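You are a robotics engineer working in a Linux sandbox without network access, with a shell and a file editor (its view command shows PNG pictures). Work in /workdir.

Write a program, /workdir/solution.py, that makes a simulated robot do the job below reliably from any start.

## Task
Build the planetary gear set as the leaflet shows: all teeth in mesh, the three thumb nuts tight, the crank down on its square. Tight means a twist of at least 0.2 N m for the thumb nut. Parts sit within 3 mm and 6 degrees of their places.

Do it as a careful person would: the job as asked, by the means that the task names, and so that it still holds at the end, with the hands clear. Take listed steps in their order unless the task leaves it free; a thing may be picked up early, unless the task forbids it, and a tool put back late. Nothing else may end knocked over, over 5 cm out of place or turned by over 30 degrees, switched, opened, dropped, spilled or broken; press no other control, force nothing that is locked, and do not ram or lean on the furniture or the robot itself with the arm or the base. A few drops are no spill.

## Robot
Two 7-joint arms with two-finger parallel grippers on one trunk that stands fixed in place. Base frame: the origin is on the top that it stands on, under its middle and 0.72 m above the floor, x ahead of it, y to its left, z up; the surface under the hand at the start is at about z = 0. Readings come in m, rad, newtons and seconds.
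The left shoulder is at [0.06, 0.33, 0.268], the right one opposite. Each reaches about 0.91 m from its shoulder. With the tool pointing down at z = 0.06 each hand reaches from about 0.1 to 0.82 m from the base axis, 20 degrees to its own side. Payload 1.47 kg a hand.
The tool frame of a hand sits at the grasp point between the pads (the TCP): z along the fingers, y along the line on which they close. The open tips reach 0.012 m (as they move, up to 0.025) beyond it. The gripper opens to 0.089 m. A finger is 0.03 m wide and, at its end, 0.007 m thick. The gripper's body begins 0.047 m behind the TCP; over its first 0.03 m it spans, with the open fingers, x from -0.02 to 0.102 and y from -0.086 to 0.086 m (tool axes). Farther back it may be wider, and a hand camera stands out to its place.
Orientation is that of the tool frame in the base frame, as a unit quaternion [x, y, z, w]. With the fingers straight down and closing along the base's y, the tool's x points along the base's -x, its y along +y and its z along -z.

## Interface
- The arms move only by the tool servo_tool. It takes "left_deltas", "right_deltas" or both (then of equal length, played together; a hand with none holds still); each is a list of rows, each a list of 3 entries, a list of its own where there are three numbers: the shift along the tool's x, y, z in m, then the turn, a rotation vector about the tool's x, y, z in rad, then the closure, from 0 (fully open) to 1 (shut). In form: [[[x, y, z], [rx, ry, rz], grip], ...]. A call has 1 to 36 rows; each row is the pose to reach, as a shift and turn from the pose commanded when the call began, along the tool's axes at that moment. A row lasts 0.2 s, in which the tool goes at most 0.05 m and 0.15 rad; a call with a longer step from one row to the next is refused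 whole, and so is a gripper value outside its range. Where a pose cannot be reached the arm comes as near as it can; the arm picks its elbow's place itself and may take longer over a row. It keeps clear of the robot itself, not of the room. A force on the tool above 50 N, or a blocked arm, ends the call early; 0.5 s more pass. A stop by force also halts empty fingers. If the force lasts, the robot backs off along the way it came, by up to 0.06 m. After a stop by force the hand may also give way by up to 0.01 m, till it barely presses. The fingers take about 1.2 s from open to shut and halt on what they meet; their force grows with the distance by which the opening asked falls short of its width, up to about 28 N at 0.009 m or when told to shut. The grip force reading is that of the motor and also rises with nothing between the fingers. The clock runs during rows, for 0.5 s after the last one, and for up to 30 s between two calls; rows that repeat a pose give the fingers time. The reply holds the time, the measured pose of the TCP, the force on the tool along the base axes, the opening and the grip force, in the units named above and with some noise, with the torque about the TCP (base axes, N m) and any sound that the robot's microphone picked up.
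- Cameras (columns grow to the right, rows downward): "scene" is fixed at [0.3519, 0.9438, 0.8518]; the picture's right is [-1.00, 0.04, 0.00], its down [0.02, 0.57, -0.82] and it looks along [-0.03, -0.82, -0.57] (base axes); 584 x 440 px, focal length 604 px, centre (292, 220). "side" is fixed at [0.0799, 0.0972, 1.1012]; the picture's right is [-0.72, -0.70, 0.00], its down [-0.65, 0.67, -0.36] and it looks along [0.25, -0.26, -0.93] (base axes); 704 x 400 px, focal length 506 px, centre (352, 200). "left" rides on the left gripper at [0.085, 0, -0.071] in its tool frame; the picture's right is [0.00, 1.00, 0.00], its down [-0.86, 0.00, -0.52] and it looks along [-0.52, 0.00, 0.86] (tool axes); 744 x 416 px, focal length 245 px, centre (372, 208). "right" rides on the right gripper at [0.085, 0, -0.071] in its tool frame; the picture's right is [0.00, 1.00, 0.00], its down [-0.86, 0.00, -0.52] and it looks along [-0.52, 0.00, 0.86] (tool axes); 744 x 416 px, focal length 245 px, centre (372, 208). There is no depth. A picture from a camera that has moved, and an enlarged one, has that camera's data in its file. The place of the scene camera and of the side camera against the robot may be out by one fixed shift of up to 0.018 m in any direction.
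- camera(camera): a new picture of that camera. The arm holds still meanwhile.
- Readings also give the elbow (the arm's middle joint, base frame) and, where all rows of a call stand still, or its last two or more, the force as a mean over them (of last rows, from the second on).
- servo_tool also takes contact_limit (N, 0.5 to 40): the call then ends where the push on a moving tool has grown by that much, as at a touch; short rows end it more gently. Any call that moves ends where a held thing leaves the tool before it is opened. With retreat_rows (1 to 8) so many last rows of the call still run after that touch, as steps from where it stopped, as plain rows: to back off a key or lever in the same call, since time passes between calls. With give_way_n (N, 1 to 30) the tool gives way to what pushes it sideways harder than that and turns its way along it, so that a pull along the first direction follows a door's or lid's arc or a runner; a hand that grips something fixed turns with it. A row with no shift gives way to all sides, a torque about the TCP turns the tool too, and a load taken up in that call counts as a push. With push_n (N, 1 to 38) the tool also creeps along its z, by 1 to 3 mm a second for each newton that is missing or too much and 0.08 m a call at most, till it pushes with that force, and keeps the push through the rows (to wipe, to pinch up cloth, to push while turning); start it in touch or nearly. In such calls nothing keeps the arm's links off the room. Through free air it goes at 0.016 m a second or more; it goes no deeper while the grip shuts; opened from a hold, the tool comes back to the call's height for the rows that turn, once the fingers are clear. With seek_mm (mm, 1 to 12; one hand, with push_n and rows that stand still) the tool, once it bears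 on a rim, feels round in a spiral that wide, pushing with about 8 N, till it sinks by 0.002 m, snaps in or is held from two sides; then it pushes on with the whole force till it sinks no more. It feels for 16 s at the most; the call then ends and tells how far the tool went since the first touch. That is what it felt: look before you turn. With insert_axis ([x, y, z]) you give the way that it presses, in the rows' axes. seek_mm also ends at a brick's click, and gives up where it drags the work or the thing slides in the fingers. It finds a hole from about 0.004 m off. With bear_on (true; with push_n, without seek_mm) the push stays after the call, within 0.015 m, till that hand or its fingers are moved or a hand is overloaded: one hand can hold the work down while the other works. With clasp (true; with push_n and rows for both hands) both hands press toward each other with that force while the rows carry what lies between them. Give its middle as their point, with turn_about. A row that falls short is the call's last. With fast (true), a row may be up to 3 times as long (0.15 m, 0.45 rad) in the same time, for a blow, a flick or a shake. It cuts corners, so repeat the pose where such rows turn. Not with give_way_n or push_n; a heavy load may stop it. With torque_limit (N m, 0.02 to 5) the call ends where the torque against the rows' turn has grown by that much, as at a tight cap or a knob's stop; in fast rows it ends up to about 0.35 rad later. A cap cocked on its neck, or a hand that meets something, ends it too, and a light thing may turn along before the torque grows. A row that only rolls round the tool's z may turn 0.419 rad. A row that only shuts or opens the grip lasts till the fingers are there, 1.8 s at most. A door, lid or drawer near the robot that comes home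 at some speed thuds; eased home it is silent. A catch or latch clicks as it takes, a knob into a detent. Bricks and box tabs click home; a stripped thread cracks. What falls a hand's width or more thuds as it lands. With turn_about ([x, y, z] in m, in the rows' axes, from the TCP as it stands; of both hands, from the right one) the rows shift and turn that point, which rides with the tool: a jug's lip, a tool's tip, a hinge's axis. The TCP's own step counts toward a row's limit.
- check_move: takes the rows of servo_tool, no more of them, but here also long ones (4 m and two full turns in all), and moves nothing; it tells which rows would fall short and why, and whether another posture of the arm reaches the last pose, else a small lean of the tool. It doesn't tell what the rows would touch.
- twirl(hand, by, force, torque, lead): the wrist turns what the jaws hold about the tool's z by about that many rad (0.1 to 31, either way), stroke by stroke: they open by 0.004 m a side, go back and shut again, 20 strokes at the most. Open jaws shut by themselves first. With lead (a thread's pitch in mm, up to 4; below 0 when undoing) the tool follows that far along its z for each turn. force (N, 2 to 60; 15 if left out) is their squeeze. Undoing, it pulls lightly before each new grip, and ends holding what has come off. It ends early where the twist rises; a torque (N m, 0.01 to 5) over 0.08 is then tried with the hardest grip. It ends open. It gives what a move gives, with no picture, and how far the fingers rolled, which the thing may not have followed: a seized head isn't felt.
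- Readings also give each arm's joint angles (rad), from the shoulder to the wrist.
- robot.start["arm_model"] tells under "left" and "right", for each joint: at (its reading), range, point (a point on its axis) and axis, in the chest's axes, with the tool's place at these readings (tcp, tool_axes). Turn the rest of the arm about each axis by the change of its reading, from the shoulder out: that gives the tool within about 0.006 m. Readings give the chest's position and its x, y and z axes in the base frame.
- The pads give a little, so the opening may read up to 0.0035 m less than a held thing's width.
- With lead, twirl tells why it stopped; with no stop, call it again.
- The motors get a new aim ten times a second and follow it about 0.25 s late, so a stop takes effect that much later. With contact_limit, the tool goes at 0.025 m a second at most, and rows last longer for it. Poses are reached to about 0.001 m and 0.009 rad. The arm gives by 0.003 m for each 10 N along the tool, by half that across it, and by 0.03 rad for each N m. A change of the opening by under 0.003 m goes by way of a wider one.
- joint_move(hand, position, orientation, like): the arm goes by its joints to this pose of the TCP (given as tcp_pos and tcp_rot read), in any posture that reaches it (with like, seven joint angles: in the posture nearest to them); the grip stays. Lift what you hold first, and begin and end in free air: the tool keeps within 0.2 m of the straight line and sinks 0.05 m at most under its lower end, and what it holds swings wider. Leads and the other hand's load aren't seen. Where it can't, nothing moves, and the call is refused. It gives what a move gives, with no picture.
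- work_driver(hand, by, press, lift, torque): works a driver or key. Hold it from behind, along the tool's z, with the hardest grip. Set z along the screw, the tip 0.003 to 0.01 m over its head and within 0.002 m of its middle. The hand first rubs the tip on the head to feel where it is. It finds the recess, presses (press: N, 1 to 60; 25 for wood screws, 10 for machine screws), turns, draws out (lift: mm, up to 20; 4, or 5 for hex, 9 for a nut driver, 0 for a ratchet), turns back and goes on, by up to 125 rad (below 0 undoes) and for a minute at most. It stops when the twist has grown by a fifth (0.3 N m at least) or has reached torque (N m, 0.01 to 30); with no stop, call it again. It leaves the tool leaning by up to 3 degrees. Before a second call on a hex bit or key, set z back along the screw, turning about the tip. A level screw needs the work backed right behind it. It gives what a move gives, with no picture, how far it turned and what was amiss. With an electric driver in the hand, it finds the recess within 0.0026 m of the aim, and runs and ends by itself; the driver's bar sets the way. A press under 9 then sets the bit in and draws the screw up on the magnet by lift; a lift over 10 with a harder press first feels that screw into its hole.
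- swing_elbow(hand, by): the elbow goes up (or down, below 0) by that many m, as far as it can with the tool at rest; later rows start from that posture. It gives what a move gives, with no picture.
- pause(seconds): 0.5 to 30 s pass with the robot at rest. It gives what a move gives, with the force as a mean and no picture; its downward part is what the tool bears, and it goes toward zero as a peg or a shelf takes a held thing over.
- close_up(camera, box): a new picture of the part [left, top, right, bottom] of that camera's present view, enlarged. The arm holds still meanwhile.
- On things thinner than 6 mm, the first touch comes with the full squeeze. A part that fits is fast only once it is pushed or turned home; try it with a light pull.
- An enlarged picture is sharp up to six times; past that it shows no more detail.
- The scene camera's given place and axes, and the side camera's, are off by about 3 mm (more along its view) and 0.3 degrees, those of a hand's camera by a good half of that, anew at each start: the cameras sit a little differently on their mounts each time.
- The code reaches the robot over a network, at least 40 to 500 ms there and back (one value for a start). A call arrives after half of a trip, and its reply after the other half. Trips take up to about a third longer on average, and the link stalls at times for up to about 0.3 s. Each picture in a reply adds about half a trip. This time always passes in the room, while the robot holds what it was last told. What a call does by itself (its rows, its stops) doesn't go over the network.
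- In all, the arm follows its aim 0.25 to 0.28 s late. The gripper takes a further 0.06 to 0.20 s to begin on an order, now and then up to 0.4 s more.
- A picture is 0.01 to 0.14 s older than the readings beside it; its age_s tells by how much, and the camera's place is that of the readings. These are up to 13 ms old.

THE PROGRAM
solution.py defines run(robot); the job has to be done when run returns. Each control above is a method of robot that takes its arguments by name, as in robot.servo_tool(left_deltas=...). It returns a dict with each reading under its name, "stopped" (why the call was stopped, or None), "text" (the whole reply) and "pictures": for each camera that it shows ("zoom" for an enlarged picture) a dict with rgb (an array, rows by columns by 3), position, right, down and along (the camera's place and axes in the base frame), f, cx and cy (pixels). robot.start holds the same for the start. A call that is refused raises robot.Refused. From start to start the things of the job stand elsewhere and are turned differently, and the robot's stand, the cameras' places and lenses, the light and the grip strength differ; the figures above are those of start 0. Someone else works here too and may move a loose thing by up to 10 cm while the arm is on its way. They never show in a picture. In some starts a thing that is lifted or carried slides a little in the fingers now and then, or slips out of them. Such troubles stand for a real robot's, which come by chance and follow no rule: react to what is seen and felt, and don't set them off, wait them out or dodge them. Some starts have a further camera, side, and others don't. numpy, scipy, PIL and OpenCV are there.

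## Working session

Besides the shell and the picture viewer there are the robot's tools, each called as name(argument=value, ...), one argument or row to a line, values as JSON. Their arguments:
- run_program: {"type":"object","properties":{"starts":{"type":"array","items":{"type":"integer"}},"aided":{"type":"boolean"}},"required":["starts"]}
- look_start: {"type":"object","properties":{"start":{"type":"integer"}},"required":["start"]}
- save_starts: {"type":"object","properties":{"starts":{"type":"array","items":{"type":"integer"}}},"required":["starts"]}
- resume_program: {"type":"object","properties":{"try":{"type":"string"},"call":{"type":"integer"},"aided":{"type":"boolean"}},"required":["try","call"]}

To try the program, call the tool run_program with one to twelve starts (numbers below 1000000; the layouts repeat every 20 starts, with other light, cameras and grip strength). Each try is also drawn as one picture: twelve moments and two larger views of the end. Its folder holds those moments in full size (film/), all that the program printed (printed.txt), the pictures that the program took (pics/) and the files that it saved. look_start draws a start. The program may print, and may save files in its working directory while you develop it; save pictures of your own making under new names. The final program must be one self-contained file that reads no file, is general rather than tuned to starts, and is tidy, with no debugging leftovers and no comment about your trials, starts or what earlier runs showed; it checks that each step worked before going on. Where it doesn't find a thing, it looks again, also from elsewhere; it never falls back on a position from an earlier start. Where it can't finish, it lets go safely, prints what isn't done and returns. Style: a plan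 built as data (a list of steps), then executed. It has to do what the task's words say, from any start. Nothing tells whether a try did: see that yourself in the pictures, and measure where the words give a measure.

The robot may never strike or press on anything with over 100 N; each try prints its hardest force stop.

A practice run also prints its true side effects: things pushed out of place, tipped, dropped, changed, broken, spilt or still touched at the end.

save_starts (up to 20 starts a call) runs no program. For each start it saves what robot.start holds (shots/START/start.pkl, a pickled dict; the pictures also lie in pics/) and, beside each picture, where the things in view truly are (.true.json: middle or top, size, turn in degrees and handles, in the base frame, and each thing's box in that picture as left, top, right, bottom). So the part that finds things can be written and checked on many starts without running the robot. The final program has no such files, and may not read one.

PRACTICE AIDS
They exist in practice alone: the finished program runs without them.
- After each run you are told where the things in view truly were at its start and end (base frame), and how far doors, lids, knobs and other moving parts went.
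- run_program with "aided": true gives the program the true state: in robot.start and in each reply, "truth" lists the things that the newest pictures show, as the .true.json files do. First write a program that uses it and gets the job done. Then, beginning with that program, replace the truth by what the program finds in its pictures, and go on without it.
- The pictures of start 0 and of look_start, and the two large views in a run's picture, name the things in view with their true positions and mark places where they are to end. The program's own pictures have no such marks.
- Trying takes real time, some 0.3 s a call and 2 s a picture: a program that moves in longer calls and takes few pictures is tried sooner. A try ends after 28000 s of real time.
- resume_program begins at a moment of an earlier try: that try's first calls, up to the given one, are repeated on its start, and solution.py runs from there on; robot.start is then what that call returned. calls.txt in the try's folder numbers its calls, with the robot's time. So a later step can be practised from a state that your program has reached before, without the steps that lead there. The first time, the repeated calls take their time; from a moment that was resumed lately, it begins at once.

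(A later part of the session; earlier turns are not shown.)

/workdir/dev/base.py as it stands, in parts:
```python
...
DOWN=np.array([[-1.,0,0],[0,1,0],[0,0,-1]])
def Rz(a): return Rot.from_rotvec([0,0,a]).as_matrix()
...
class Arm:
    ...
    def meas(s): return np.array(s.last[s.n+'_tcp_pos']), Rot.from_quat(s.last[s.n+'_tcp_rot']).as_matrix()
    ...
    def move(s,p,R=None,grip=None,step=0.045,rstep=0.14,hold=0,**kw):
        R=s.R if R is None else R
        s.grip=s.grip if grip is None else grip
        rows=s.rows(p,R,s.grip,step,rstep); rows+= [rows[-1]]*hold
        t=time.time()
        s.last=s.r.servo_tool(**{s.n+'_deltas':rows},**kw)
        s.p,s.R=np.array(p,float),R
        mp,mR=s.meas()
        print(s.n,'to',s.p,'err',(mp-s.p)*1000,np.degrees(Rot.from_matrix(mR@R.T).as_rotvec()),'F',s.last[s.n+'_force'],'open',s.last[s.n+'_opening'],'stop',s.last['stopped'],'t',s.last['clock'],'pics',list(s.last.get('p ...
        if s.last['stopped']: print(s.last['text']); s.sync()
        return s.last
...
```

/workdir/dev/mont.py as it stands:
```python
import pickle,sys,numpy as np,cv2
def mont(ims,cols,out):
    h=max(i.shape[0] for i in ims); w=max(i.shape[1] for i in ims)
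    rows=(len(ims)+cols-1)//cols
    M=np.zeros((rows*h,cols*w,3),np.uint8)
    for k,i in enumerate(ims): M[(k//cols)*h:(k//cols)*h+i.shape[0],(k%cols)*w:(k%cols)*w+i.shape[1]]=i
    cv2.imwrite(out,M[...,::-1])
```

View /workdir/pics/a.png

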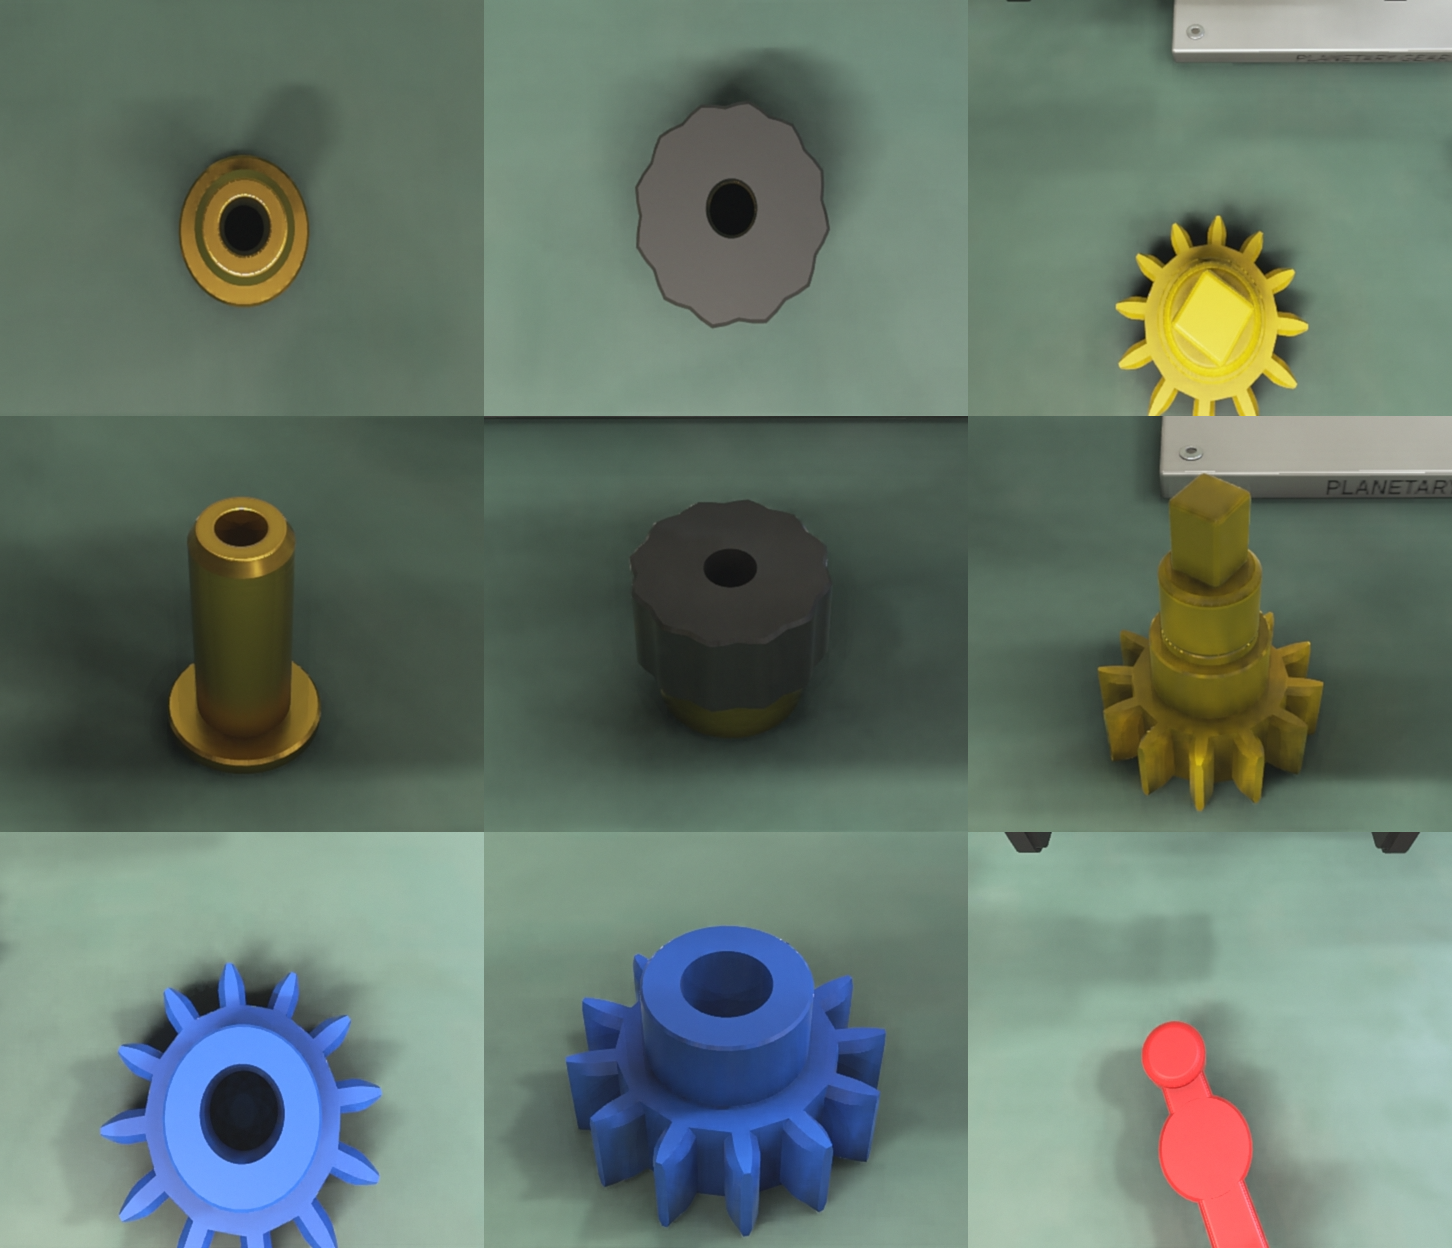

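View /workdir/pics/b.png

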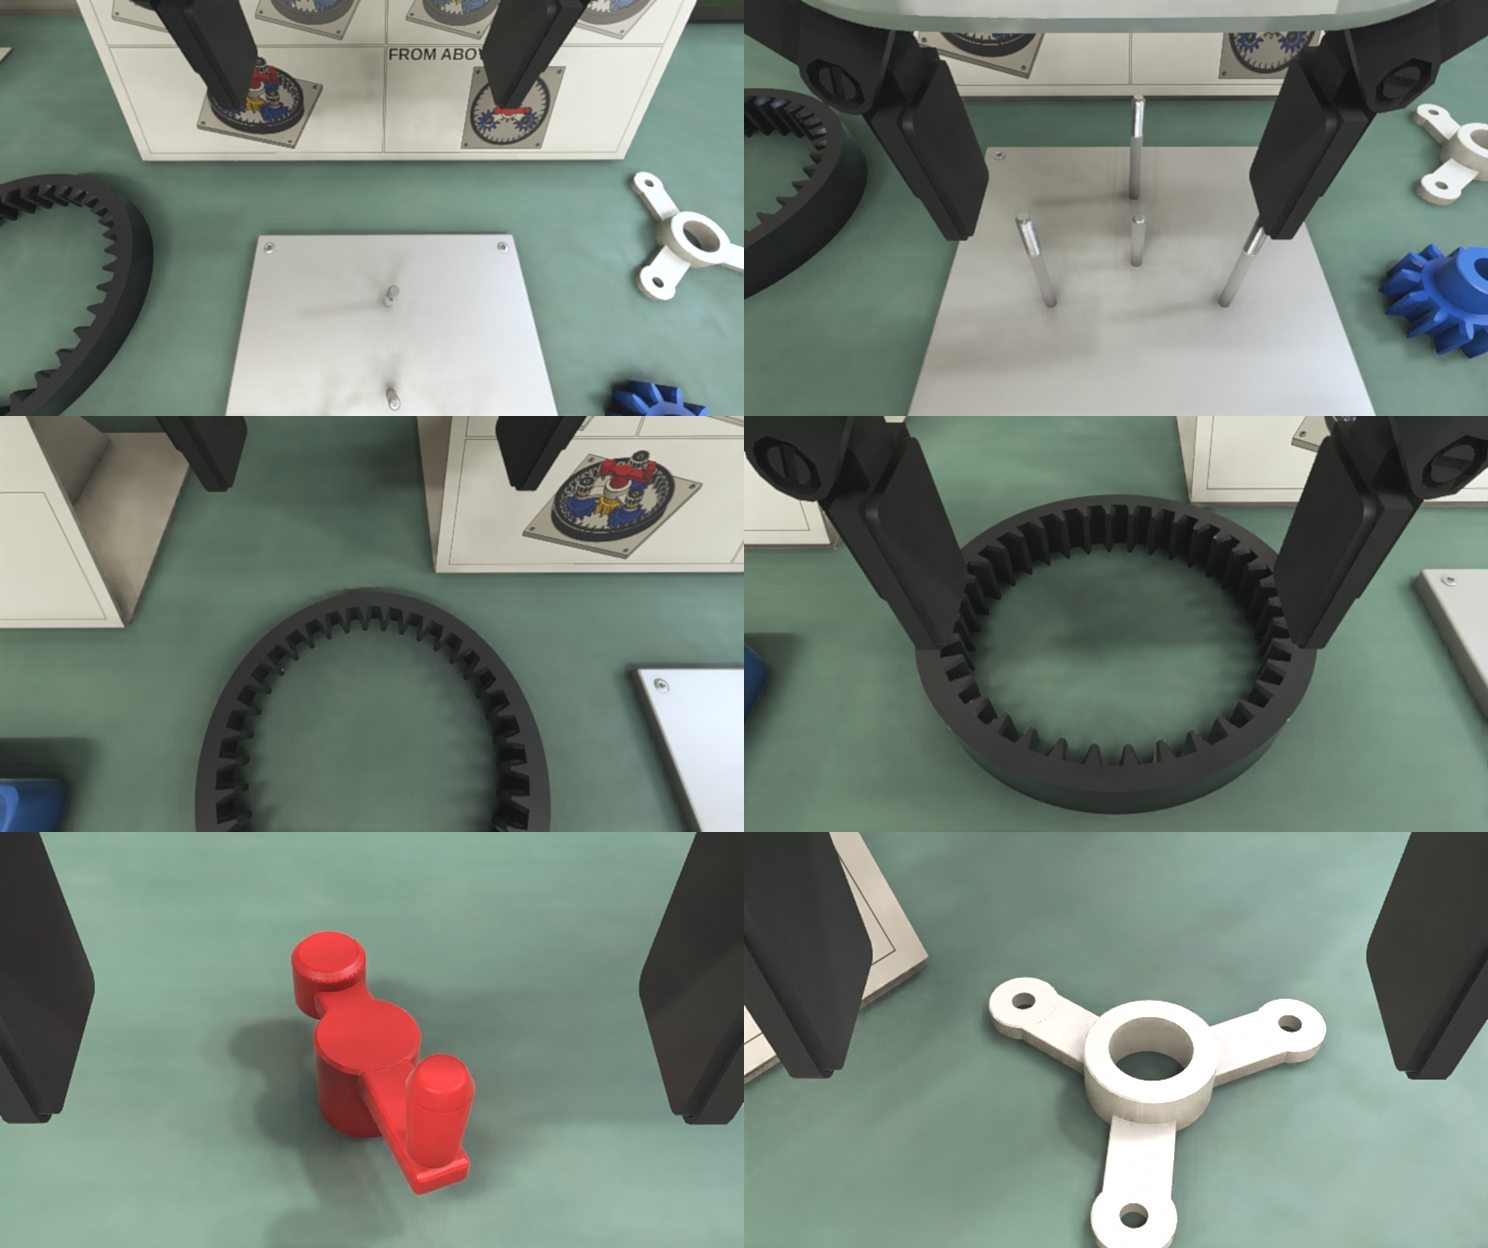

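```bash
cd /workdir; cat > dev/e3.py <<'E'
def run(robot):
    L=Arm(robot,'left'); R=Arm(robot,'right')
    L.move([0.33,0.2,0.2],Rz(0.3)@DOWN)
    Q=Rz(-np.pi/2)@DOWN
    R.move([0.33,-0.3,0.3],Rz(-0.8)@DOWN); R.move([0.28,-0.27,0.2],Q)
    R.move([0.46,-0.30,0.2],Q)
    print('fine')
    for tgt in ([0.46,-0.30,0.08],[0.45,-0.31,0.08]):
        tgt=np.array(tgt); R.move(tgt,Q,hold=2)
        for k in range(5):
            e=tgt-R.meas()[0]; R.move(R.p+e,Q,hold=1); print('   resid',(R.meas()[0]-tgt)*1000)
        for k in range(3):
            R.last=robot.pause(seconds=1); print('   pause',(R.meas()[0]-tgt)*1000,R.last['right_mean force'])
    print('descend')
    for k in range(6):
        R.move(R.p+[0,0,-0.006],Q,step=0.002,contact_limit=5); print('   resid',(R.meas()[0]-tgt)*1000)
    print('touch')
    R.move([0.47,-0.32,0.06],Q)
    for g in (0.4,0.55,0.7,0.85,0.98):
        R.move([0.47,-0.32,0.04],Q,grip=g,hold=4)
        R.move([0.47,-0.32,0.0],Q,step=0.0015,contact_limit=3); print('TOUCH',g,R.last['right_opening'],R.meas()[0],R.last['right_force'])
        R.last=robot.pause(seconds=1); print('   pause',(R.meas()[0]),R.last['right_mean force'])
    R.move([0.47,-0.32,0.2],Q)
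    R.move([0.35,-0.1,0.2],Rz(-np.pi/2)@DOWN)
    L.move([0.35,0.2,0.2],Rz(0.3)@DOWN)
    L.move([0.35,0.2,0.2],Rz(2.3)@DOWN)
    L.move([0.35,0.12,0.14],Rz(4.3)@DOWN)
    R.move([0.35,-0.05,0.12],Rz(-np.pi)@DOWN)
    for g in (0,0.4,0.7,1.0):
        R.move(R.p,grip=g); L.move(L.p,grip=g)
        for c in ('left','right'):
            z=robot.camera(camera=c)['pictures'][c]; z['L']=L.meas(); z['R']=R.meas(); z['open']=R.last['right_opening']; pickle.dump(z,open(f'{c}_{g}.pkl','wb'))
E
sed -i "s/if s.last\['stopped'\]: print(s.last\['text'\]); s.sync()/if s.last['stopped'] or np.linalg.norm(mp-s.p)>0.006: s.sync()/; s/,'pics',list(s.last.get('pictures',{}))//" dev/base.py
cat dev/base.py dev/e3.py > solution.py
```

```text
(no output)
```

run_program(
  starts=[8],
)

```text
start 8: the program ran to its end; ended at 102 s after 66 calls; force stops 0; side effects: none; picture: runs/005_start8/film.png
truly, at the start (base frame, m): flanged bush middle [0.181, 0.263, 0.018], turned 148.0 degrees; flanged bush middle [0.301, 0.241, 0.018], turned 67.0 degrees; flanged bush middle [0.237, 0.287, 0.018], turned -9.0 degrees; flanged bush middle [0.307, 0.351, 0.018], turned 13.0 degrees; sun gear middle [0.215, 0.089, 0.033], turned 55.0 degrees; planet gear middle [0.362, -0.235, 0.016], turned -113.0 degrees; planet gear middle [0.384, -0.142, 0.016], turned -83.0 degrees; planet gear middle [0.285, -0.13, 0.016], turned -74.0 degrees; ring gear middle [0.458, 0.266, 0.012], turned -86.0 degrees; gear bridge middle [0.509, -0.216, 0.008], turned -82.0 degrees; crank middle [0.422, -0.39, 0.025], turned -158.0 degrees; thumb nut middle [0.204, -0.065, 0.011], turned -150.0 degrees; thumb nut middle [0.14, 0.191, 0.011], turned 167.0 degrees; thumb nut middle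 [0.257, -0.022, 0.011], turned 94.0 degrees; gear set leaflet middle [0.665, 0.01, 0.133], turned -90.0 degrees; scrap tray middle [0.391, 0.485, 0.018], turned -90.0 degrees
truly, at the end (base frame, m): flanged bush middle [0.181, 0.263, 0.018], turned 148.0 degrees; flanged bush middle [0.301, 0.241, 0.018], turned 67.0 degrees; flanged bush middle [0.237, 0.287, 0.018], turned -9.0 degrees; flanged bush middle [0.307, 0.351, 0.018], turned 13.0 degrees; sun gear middle [0.215, 0.089, 0.033], turned 55.0 degrees; planet gear middle [0.362, -0.235, 0.016], turned -113.0 degrees; planet gear middle [0.384, -0.142, 0.016], turned -83.0 degrees; planet gear middle [0.285, -0.13, 0.016], turned -74.0 degrees; ring gear middle [0.458, 0.266, 0.012], turned -86.0 degrees; gear bridge middle [0.509, -0.216, 0.008], turned -82.0 degrees; crank middle [0.422, -0.39, 0.025], turned -158.0 degrees; thumb nut middle [0.204, -0.065, 0.011], turned -150.0 degrees; thumb nut middle [0.14, 0.191, 0.011], turned 167.0 degrees; thumb nut middle [0.257, -0.022, 0.011], turned 94.0 degrees; gear set leaflet middle [0.665, 0.01, 0.133], turned -90.0 degrees; scrap tray middle [0.391, 0.485, 0.018], turned -90.0 degrees
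0.1]
   pause [ 0.4697 -0.3204  0.0246] [0.13, -0.08, 0.43]
right to [ 0.47 -0.32  0.2 ] err [-0.6  0.4 -0.3] [-0.081  -0.2431 -0.1621] F [-0.3, 0.6, 0.3] open 0.0021 stop None t 73.9 q [0.056, -0.169, -0.028, 2.311, -0.009, 0.995, -1.536]
right to [ 0.35 -0.1   0.2 ] err [ 0.8  0.3 -0.1] [-0.081  -0.081  -0.1621] F [0.2, 0.0, -0.3] open 0.0021 stop None t 76.5 q [0.318, -0.318, 0.332, 2.431, 0.117, 1.014, -0.995]
left to [0.35 0.2  0.2 ] err [-0.3 -0.2 -0.2] [ 0.0171 -0.1133 -0.2802] F [-0.6, 0.5, 0.1] open 0.089 stop None t 77.4 q [1.002, -0.578, -0.527, 2.581, -0.316, 1.094, -2.149]
left to [0.35 0.2  0.2 ] err [-1.3  1.  -0.2] [0.1982 0.1624 0.062 ] F [-0.5, -0.8, 0.2] open 0.089 stop None t 81.1 q [0.571, -0.504, -0.138, 2.592, -0.079, 1.056, -0.353]
left to [0.35 0.12 0.14] err [-0.9  0.9 -0.7] [ 0.3798 -0.1622  0.0552] F [0.1, -0.5, -0.3] open 0.089 stop None t 84.9 q [0.318, -0.26, 0.311, 2.574, 0.099, 0.82, 1.709]
right to [ 0.35 -0.05  0.12] err [ 0.1 -0.3 -0.4] [ 0.     -0.1146 -0.1146] F [-0.1, 0.1, -0.6] open 0.0021 stop None t 88.0 q [0.171, -0.068, 0.597, 2.445, 0.054, 0.752, 0.728]
right to [ 0.35 -0.05  0.12] err [ 0.  -1.  -0.7] [ 0.     -0.1146 -0.    ] F [0.2, 0.5, -0.2] open 0.0891 stop None t 90.0 q [0.171, -0.07, 0.595, 2.449, 0.054, 0.749, 0.726]
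left to [0.35 0.12 0.14] err [-0.9  0.9 -0.5] [ 0.2214 -0.1291 -0.0407] F [0.4, 0.0, 1.0] open 0.089 stop None t 90.9 q [0.318, -0.26, 0.311, 2.574, 0.099, 0.82, 1.707]
right to [ 0.35 -0.05  0.12] err [ 0.  -1.  -0.7] [ 0.     -0.2292 -0.    ] F [0.0, 0.6, -0.7] open 0.0529 stop None t 92.9 q [0.171, -0.07, 0.595, 2.449, 0.054, 0.749, 0.726]
left to [0.35 0.12 0.14] err [-0.9  0.9 -0.6] [ 0.2214 -0.1291 -0.0407] F [0.1, 0.3, -0.1] open 0.0531 stop None t 94.7 q [0.318, -0.26, 0.311, 2.574, 0.099, 0.82, 1.707]
right to [ 0.35 -0.05  0.12] err [ 0.  -1.  -0.8] [ 0.     -0.2292 -0.    ] F [-0.5, 0.4, -0.6] open 0.0269 stop None t 96.5 q [0.171, -0.068, 0.595, 2.449, 0.054, 0.749, 0.726]
left to [0.35 0.12 0.14] err [-0.9  0.9 -0.6] [ 0.2214 -0.1291 -0.0407] F [1.1, 0.5, 0.5] open 0.0268 stop None t 97.9 q [0.318, -0.26, 0.311, 2.574, 0.099, 0.82, 1.707]
right to [ 0.35 -0.05  0.12] err [ 0.  -1.  -0.8] [ 0.     -0.2292 -0.    ] F [0.2, -0.2, 0.5] open 0.0002 stop None t 99.9 q [0.171, -0.068, 0.595, 2.449, 0.054, 0.749, 0.726]
left to [0.35 0.12 0.14] err [-0.9  0.9 -0.6] [ 0.2214 -0.1291 -0.0407] F [0.4, 0.0, 0.3] open 0.0 stop None t 101.2 q [0.318, -0.26, 0.311, 2.574, 0.099, 0.82, 1.707]
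```

```bash
cd /workdir; cut -c1-330 runs/005_start8/printed.txt | sed 's/ q \[.*//' | head -75
```

```text
left to [0.33 0.2  0.2 ] err [-1.1  0.9 -0.9] [ 0.1304 -0.0962 -0.1669] F [0.9, -0.2, 0.1] open 0.089 stop None t 1.6
right to [ 0.33 -0.3   0.3 ] err [-1.2  1.   0.1] [ 0.4223 -0.1786 -0.2144] F [-0.5, -0.6, 1.1] open 0.0885 stop None t 3.5
right to [ 0.28 -0.27  0.2 ] err [ 0.1 -0.6 -1.6] [ 0.081  -0.2431 -0.1621] F [-0.5, -0.1, 0.4] open 0.0885 stop None t 5.4
right to [ 0.46 -0.3   0.2 ] err [-1.9 -1.1 -0.9] [ 0.162  0.    -0.081] F [-0.5, -0.5, 1.1] open 0.0885 stop None t 7.2
fine
right to [ 0.46 -0.3   0.08] err [-0.4 -0.7  0.6] [ 0.081 -0.081 -0.081] F [0.7, -0.2, 0.0] open 0.0885 stop None t 8.9
right to [ 0.4604 -0.2993  0.0794] err [ 0.2 -0.7 -0.1] [ 0.081 -0.081 -0.081] F [0.2, -0.1, -0.3] open 0.0885 stop None t 9.9
   resid [ 0.6  0.  -0.7]
right to [ 0.4598 -0.2993  0.0801] err [-0.5 -0.4 -0.7] [ 0.081 -0.081 -0.081] F [0.1, -0.4, -0.1] open 0.0885 stop None t 11.0
   resid [-0.7  0.3 -0.6]
right to [ 0.4605 -0.2996  0.0807] err [-0.1 -0.4 -0.3] [ 0.081 -0.081 -0.081] F [0.4, 0.8, -0.5] open 0.0885 stop None t 12.1
   resid [0.4 0.  0.4]
right to [ 0.4601 -0.2996  0.0803] err [ 0.3 -0.4 -1. ] [ 0.081 -0.081 -0.081] F [1.1, -0.2, -0.2] open 0.0885 stop None t 13.2
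   resid [ 0.4  0.  -0.7]
right to [ 0.4597 -0.2996  0.081 ] err [ 0.8 -0.5 -0.7] [ 0.081 -0.081 -0.081] F [-0.2, 0.4, -0.3] open 0.0885 stop None t 14.2
   resid [ 0.5 -0.1  0.3]
   pause [ 0.4 -0.1  0.3] [-0.09, 0.03, -0.34]
   pause [ 0.4 -0.1  0.3] [-0.11, -0.14, 0.07]
   pause [ 0.4 -0.1  0.3] [0.07, 0.03, 0.19]
right to [ 0.45 -0.31  0.08] err [ 0.3  0.1 -1.2] [ 0.081 -0.081 -0.081] F [0.0, 0.0, 0.1] open 0.0885 stop None t 20.5
right to [ 0.4497 -0.3101  0.0812] err [-0.5 -0.7 -0.4] [ 0.081 -0.081 -0.081] F [0.1, 0.5, -0.6] open 0.0885 stop None t 21.6
   resid [-0.8 -0.8  0.8]
right to [ 0.4505 -0.3093  0.0804] err [-0.2 -0.6 -0.8] [ 0.081 -0.081 -0.081] F [-0.2, -0.5, -0.8] open 0.0885 stop None t 22.6
   resid [ 0.3  0.1 -0.4]
right to [ 0.4502 -0.3094  0.0808] err [-0.  -0.6 -1.2] [ 0.081 -0.081 -0.081] F [0.7, -0.8, -0.1] open 0.0885 stop None t 23.7
   resid [ 0.2  0.  -0.4]
right to [ 0.45   -0.3094  0.0812] err [ 0.4 -0.5 -0.3] [ 0.081 -0.081 -0.081] F [0.3, -0.4, 0.0] open 0.0885 stop None t 24.8
   resid [0.4 0.1 0.9]
right to [ 0.4496 -0.3095  0.0803] err [-0.3 -0.2 -0.5] [ 0.081 -0.081 -0.081] F [0.4, -0.2, -0.5] open 0.0885 stop None t 25.8
   resid [-0.7  0.3 -0.2]
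   pause [-0.6  0.3 -0.2] [0.02, 0.07, -0.33]
   pause [-0.6  0.3 -0.1] [0.05, -0.02, 0.04]
   pause [-0.6  0.3 -0.1] [-0.25, -0.07, 0.06]
descend
right to [ 0.4496 -0.3095  0.0743] err [ 0.1 -0.2 -0.2] [ 0.081 -0.081 -0.081] F [-0.3, -0.1, -0.3] open 0.0885 stop None t 32.2
   resid [-0.3  0.3 -5.9]
right to [ 0.4496 -0.3095  0.0683] err [-0.4  0.3 -0.6] [ 0.081 -0.081 -0.081] F [0.4, 0.2, 0.1] open 0.0885 stop None t 33.7
   resid [ -0.8   0.8 -12.3]
right to [ 0.4496 -0.3095  0.0623] err [ 0.2  0.2 -0.4] [ 0.081 -0.081 -0.081] F [0.3, -0.1, 0.9] open 0.0885 stop None t 35.0
   resid [ -0.2   0.7 -18.1]
right to [ 0.4496 -0.3095  0.0563] err [-0.1  0.3 -0.8] [ 0.081 -0.081 -0.081] F [0.0, 0.0, 0.5] open 0.0885 stop None t 36.3
   resid [ -0.5   0.8 -24.5]
right to [ 0.4496 -0.3095  0.0503] err [ 0.1  0.4 -0.5] [ 0.081 -0.081 -0.081] F [-0.2, 0.6, 0.4] open 0.0885 stop None t 37.5
   resid [ -0.3   0.9 -30.2]
right to [ 0.4496 -0.3095  0.0443] err [-0.2 -0.3 -0.5] [ 0.081 -0.081 -0.081] F [-0.4, -0.2, -0.3] open 0.0885 stop None t 38.8
   resid [ -0.6   0.2 -36.2]
touch
right to [ 0.47 -0.32  0.06] err [ 0.2 -0.4 -0.7] [ 0.2429 -0.081  -0.081 ] F [-0.6, 0.5, 0.1] open 0.0885 stop None t 39.7
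right to [ 0.47 -0.32  0.04] err [-0.7 -1.3  0.1] [ 0.081 -0.081 -0.081] F [0.6, -0.9, 0.1] open 0.0527 stop None t 41.3
right to [ 0.47 -0.32  0.  ] err [ 0.5  0.  22.4] [ 0.081 -0.081 -0.081] F [-0.3, 0.3, 1.0] open 0.0527 stop stopped in row 13 (right hand): the force on the tool changed by as much as was asked; the commanded pose now lies on the row's line, as far along as the tool got t 44.7
TOUCH 0.4 0.0527 [ 0.4705 -0.32    0.0224] [-0.3, 0.3, 1.0]
   pause [ 0.4703 -0.3206  0.0225] [-0.11, -0.31, 0.34]
right to [ 0.47 -0.32  0.04] err [ 0.   0.2 -0.4] [ 0.2429 -0.081  -0.081 ] F [0.7, 0.4, -0.4] open 0.0399 stop None t 48.1
right to [ 0.47 -0.32  0.  ] err [ 0.2  0.3 24.2] [ 0.081 -0.081 -0.081] F [-0.4, -0.8, 1.4] open 0.0399 stop stopped in row 14 (right hand): the force on the tool changed by as much as was asked; the commanded pose now lies on the row's line, as far along as the tool got t 51.4
TOUCH 0.55 0.0399 [ 0.4702 -0.3197  0.0242] [-0.4, -0.8, 1.4]
   pause [ 0.4701 -0.3198  0.0243] [0.02, 0.24, 0.25]
right to [ 0.47 -0.32  0.04] err [-0.2 -0.7  0.2] [-0.3242 -0.     -0.1621] F [0.0, 0.5, -0.3] open 0.0268 stop None t 54.8
right to [ 0.47 -0.32  0.  ] err [-0.4 -0.2 25.1] [-0.3242 -0.     -0.1621] F [0.4, -0.7, 1.3] open 0.0268 stop stopped in row 12 (right hand): the force on the tool changed by as much as was asked; the commanded pose now lies on the row's line, as far along as the tool got t 57.9
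TOUCH 0.7 0.0268 [ 0.4696 -0.3202  0.0251] [0.4, -0.7, 1.3]
   pause [ 0.4696 -0.3202  0.0251] [-0.31, 0.15, 0.08]
right to [ 0.47 -0.32  0.04] err [-0.1  0.6 -0.2] [0.3242 0.3242 0.3242] F [-0.6, -0.4, 0.0] open 0.0127 stop None t 61.2
right to [ 0.47 -0.32  0.  ] err [ 0.5  0.5 25.4] [0.3242 0.3242 0.3242] F [-0.8, 0.5, 1.2] open 0.0127 stop stopped in row 13 (right hand): the force on the tool changed by as much as was asked; the commanded pose now lies on the row's line, as far along as the tool got t 64.4
TOUCH 0.85 0.0127 [ 0.4705 -0.3195  0.0254] [-0.8, 0.5, 1.2]
   pause [ 0.4705 -0.3196  0.0254] [-0.19, 0.19, 0.68]
right to [ 0.47 -0.32  0.04] err [-0.4 -0.2  0.5] [-0.081 -0.081 -0.081] F [-0.3, -0.3, -0.3] open 0.0021 stop None t 67.8
right to [ 0.47 -0.32  0.  ] err [-0.3 -0.4 24.6] [-0.081 -0.081 -0.081] F [0.0, 0.3, 0.1] open 0.0021 stop stopped in row 12 (right hand): the force on the tool changed by as much as was asked; the commanded pose now lies on the row's line, as far along as the tool got t 70.8
TOUCH 0.98 0.0021 [ 0.4697 -0.3204  0.0246] [0.0, 0.3, 0.1]
   pause [ 0.4697 -0.3204  0.0246] [0.13, -0.08, 0.43]
right to [ 0.47 -0.32  0.2 ] err [-0.6  0.4 -0.3] [-0.081  -0.2431 -0.1621] F [-0.3, 0.6, 0.3] open 0.0021 stop None t 73.9
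right to [ 0.35 -0.1   0.2 ] err [ 0.8  0.3 -0.1] [-0.081  -0.081  -0.1621] F [0.2, 0.0, -0.3] open 0.0021 stop None t 76.5
left to [0.35 0.2  0.2 ] err [-0.3 -0.2 -0.2] [ 0.0171 -0.1133 -0.2802] F [-0.6, 0.5, 0.1] open 0.089 stop None t 77.4
left to [0.35 0.2  0.2 ] err [-1.3  1.  -0.2] [0.1982 0.1624 0.062 ] F [-0.5, -0.8, 0.2] open 0.089 stop None t 81.1
left to [0.35 0.12 0.14] err [-0.9  0.9 -0.7] [ 0.3798 -0.1622  0.0552] F [0.1, -0.5, -0.3] open 0.089 stop None t 84.9
right to [ 0.35 -0.05  0.12] err [ 0.1 -0.3 -0.4] [ 0.     -0.1146 -0.1146] F [-0.1, 0.1, -0.6] open 0.0021 stop None t 88.0
right to [ 0.35 -0.05  0.12] err [ 0.  -1.  -0.7] [ 0.     -0.1146 -0.    ] F [0.2, 0.5, -0.2] open 0.0891 stop None t 90.0
```

```bash
cd /workdir; python3 - <<'E'
import sys; sys.path.insert(0,'dev')
from mont import *
L=lambda n:pickle.load(open(f'runs/005_start8/{n}.pkl','rb'))['rgb'][::-1,::-1]
mont([L(n) for n in('left_0','right_0','left_0.7','right_0.7')]+[cv2.imread('runs/005_start8/film/'+f)[...,::-1] for f in sorted(__import__('os').listdir('runs/005_start8/film'))[-4::3]],2,'pics/b.png')
E
```

```text
(no output)
```

View /workdir/pics/b.png

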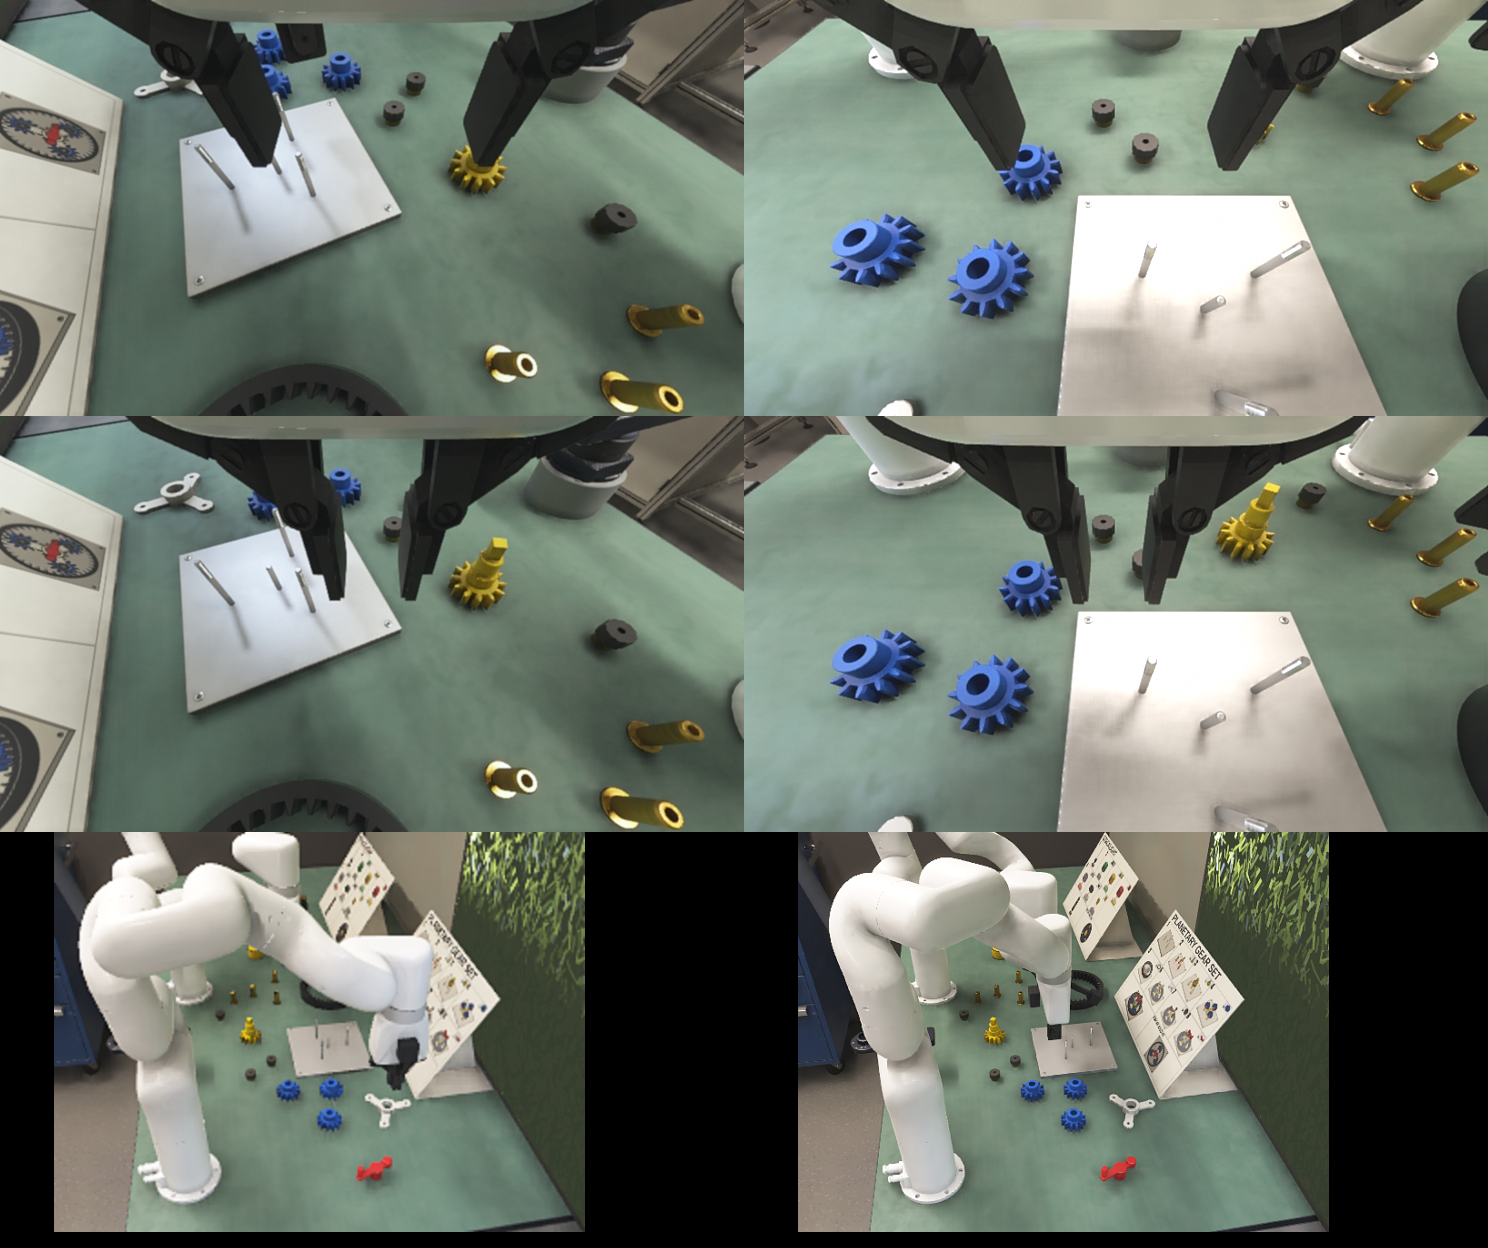

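```bash
cd /workdir; cat > dev/ortho.py <<'E'
import pickle,numpy as np,cv2
def proj(z,P):
    d=(P-z['position'])@np.array([z['right'],z['down'],z['along']]).T
    return np.stack([z['cx']+z['f']*d[...,0]/d[...,2]-0.5,z['cy']+z['f']*d[...,1]/d[...,2]-0.5],-1)
def ortho(z,c,half,n=480,ex=(0,-1,0),ey=(-1,0,0),grid=0.005,gain=1.0):
    t=(np.arange(n)+0.5-n/2)*2*half/n
    P=np.array(c)+t[None,:,None]*np.array(ex)+t[:,None,None]*np.array(ey)
    uv=proj(z,P).astype(np.float32)
    im=cv2.remap(z['rgb'],uv[...,0],uv[...,1],cv2.INTER_CUBIC)
    im=(255*(im/255.)**gain).astype(np.uint8)
    o=im.copy()
    for k in range(-int(half/grid),int(half/grid)+1):
        u=int(round(n/2+k*grid/half*n/2-0.5)); col=(255,0,255) if k%2==0 else (255,255,255)
        cv2.line(o,(u,0),(u,n),col); cv2.line(o,(0,u),(n,u),col)
    return cv2.addWeighted(im,0.8,o,0.2,0)
E
python3 - <<'E'
import sys; sys.path.insert(0,'dev')
from mont import *; from ortho import *
L=lambda n:pickle.load(open(f'runs/004_start8/{n}.pkl','rb'))
side=dict(ex=(0,-1,0),ey=(0,0,-1))
mont([ortho(L('planet_top0'),[0.362,-0.235,0.016],0.03),ortho(L('sun_top0'),[0.215,0.089,0.066],0.02),ortho(L('nut_top0'),[0.257,-0.022,0.022],0.02),
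ortho(L('bush_obl0'),[0.307,0.351,0.02],0.03,gain=.7,**side),ortho(L('sun_obl0'),[0.215,0.089,0.035],0.04,gain=.7,**side),ortho(L('planet_obl0'),[0.362,-0.235,0.02],0.03,**side),
ortho(L('ring_obl0'),[0.40,0.266,0.024],0.04,gain=.5),ortho(L('bridge_obl0'),[0.509,-0.216,0.006],0.07),ortho(L('crank_obl0'),[0.422,-0.39,0.028],0.06)],3,'pics/b.png')
E
```

```text
(no output)
```

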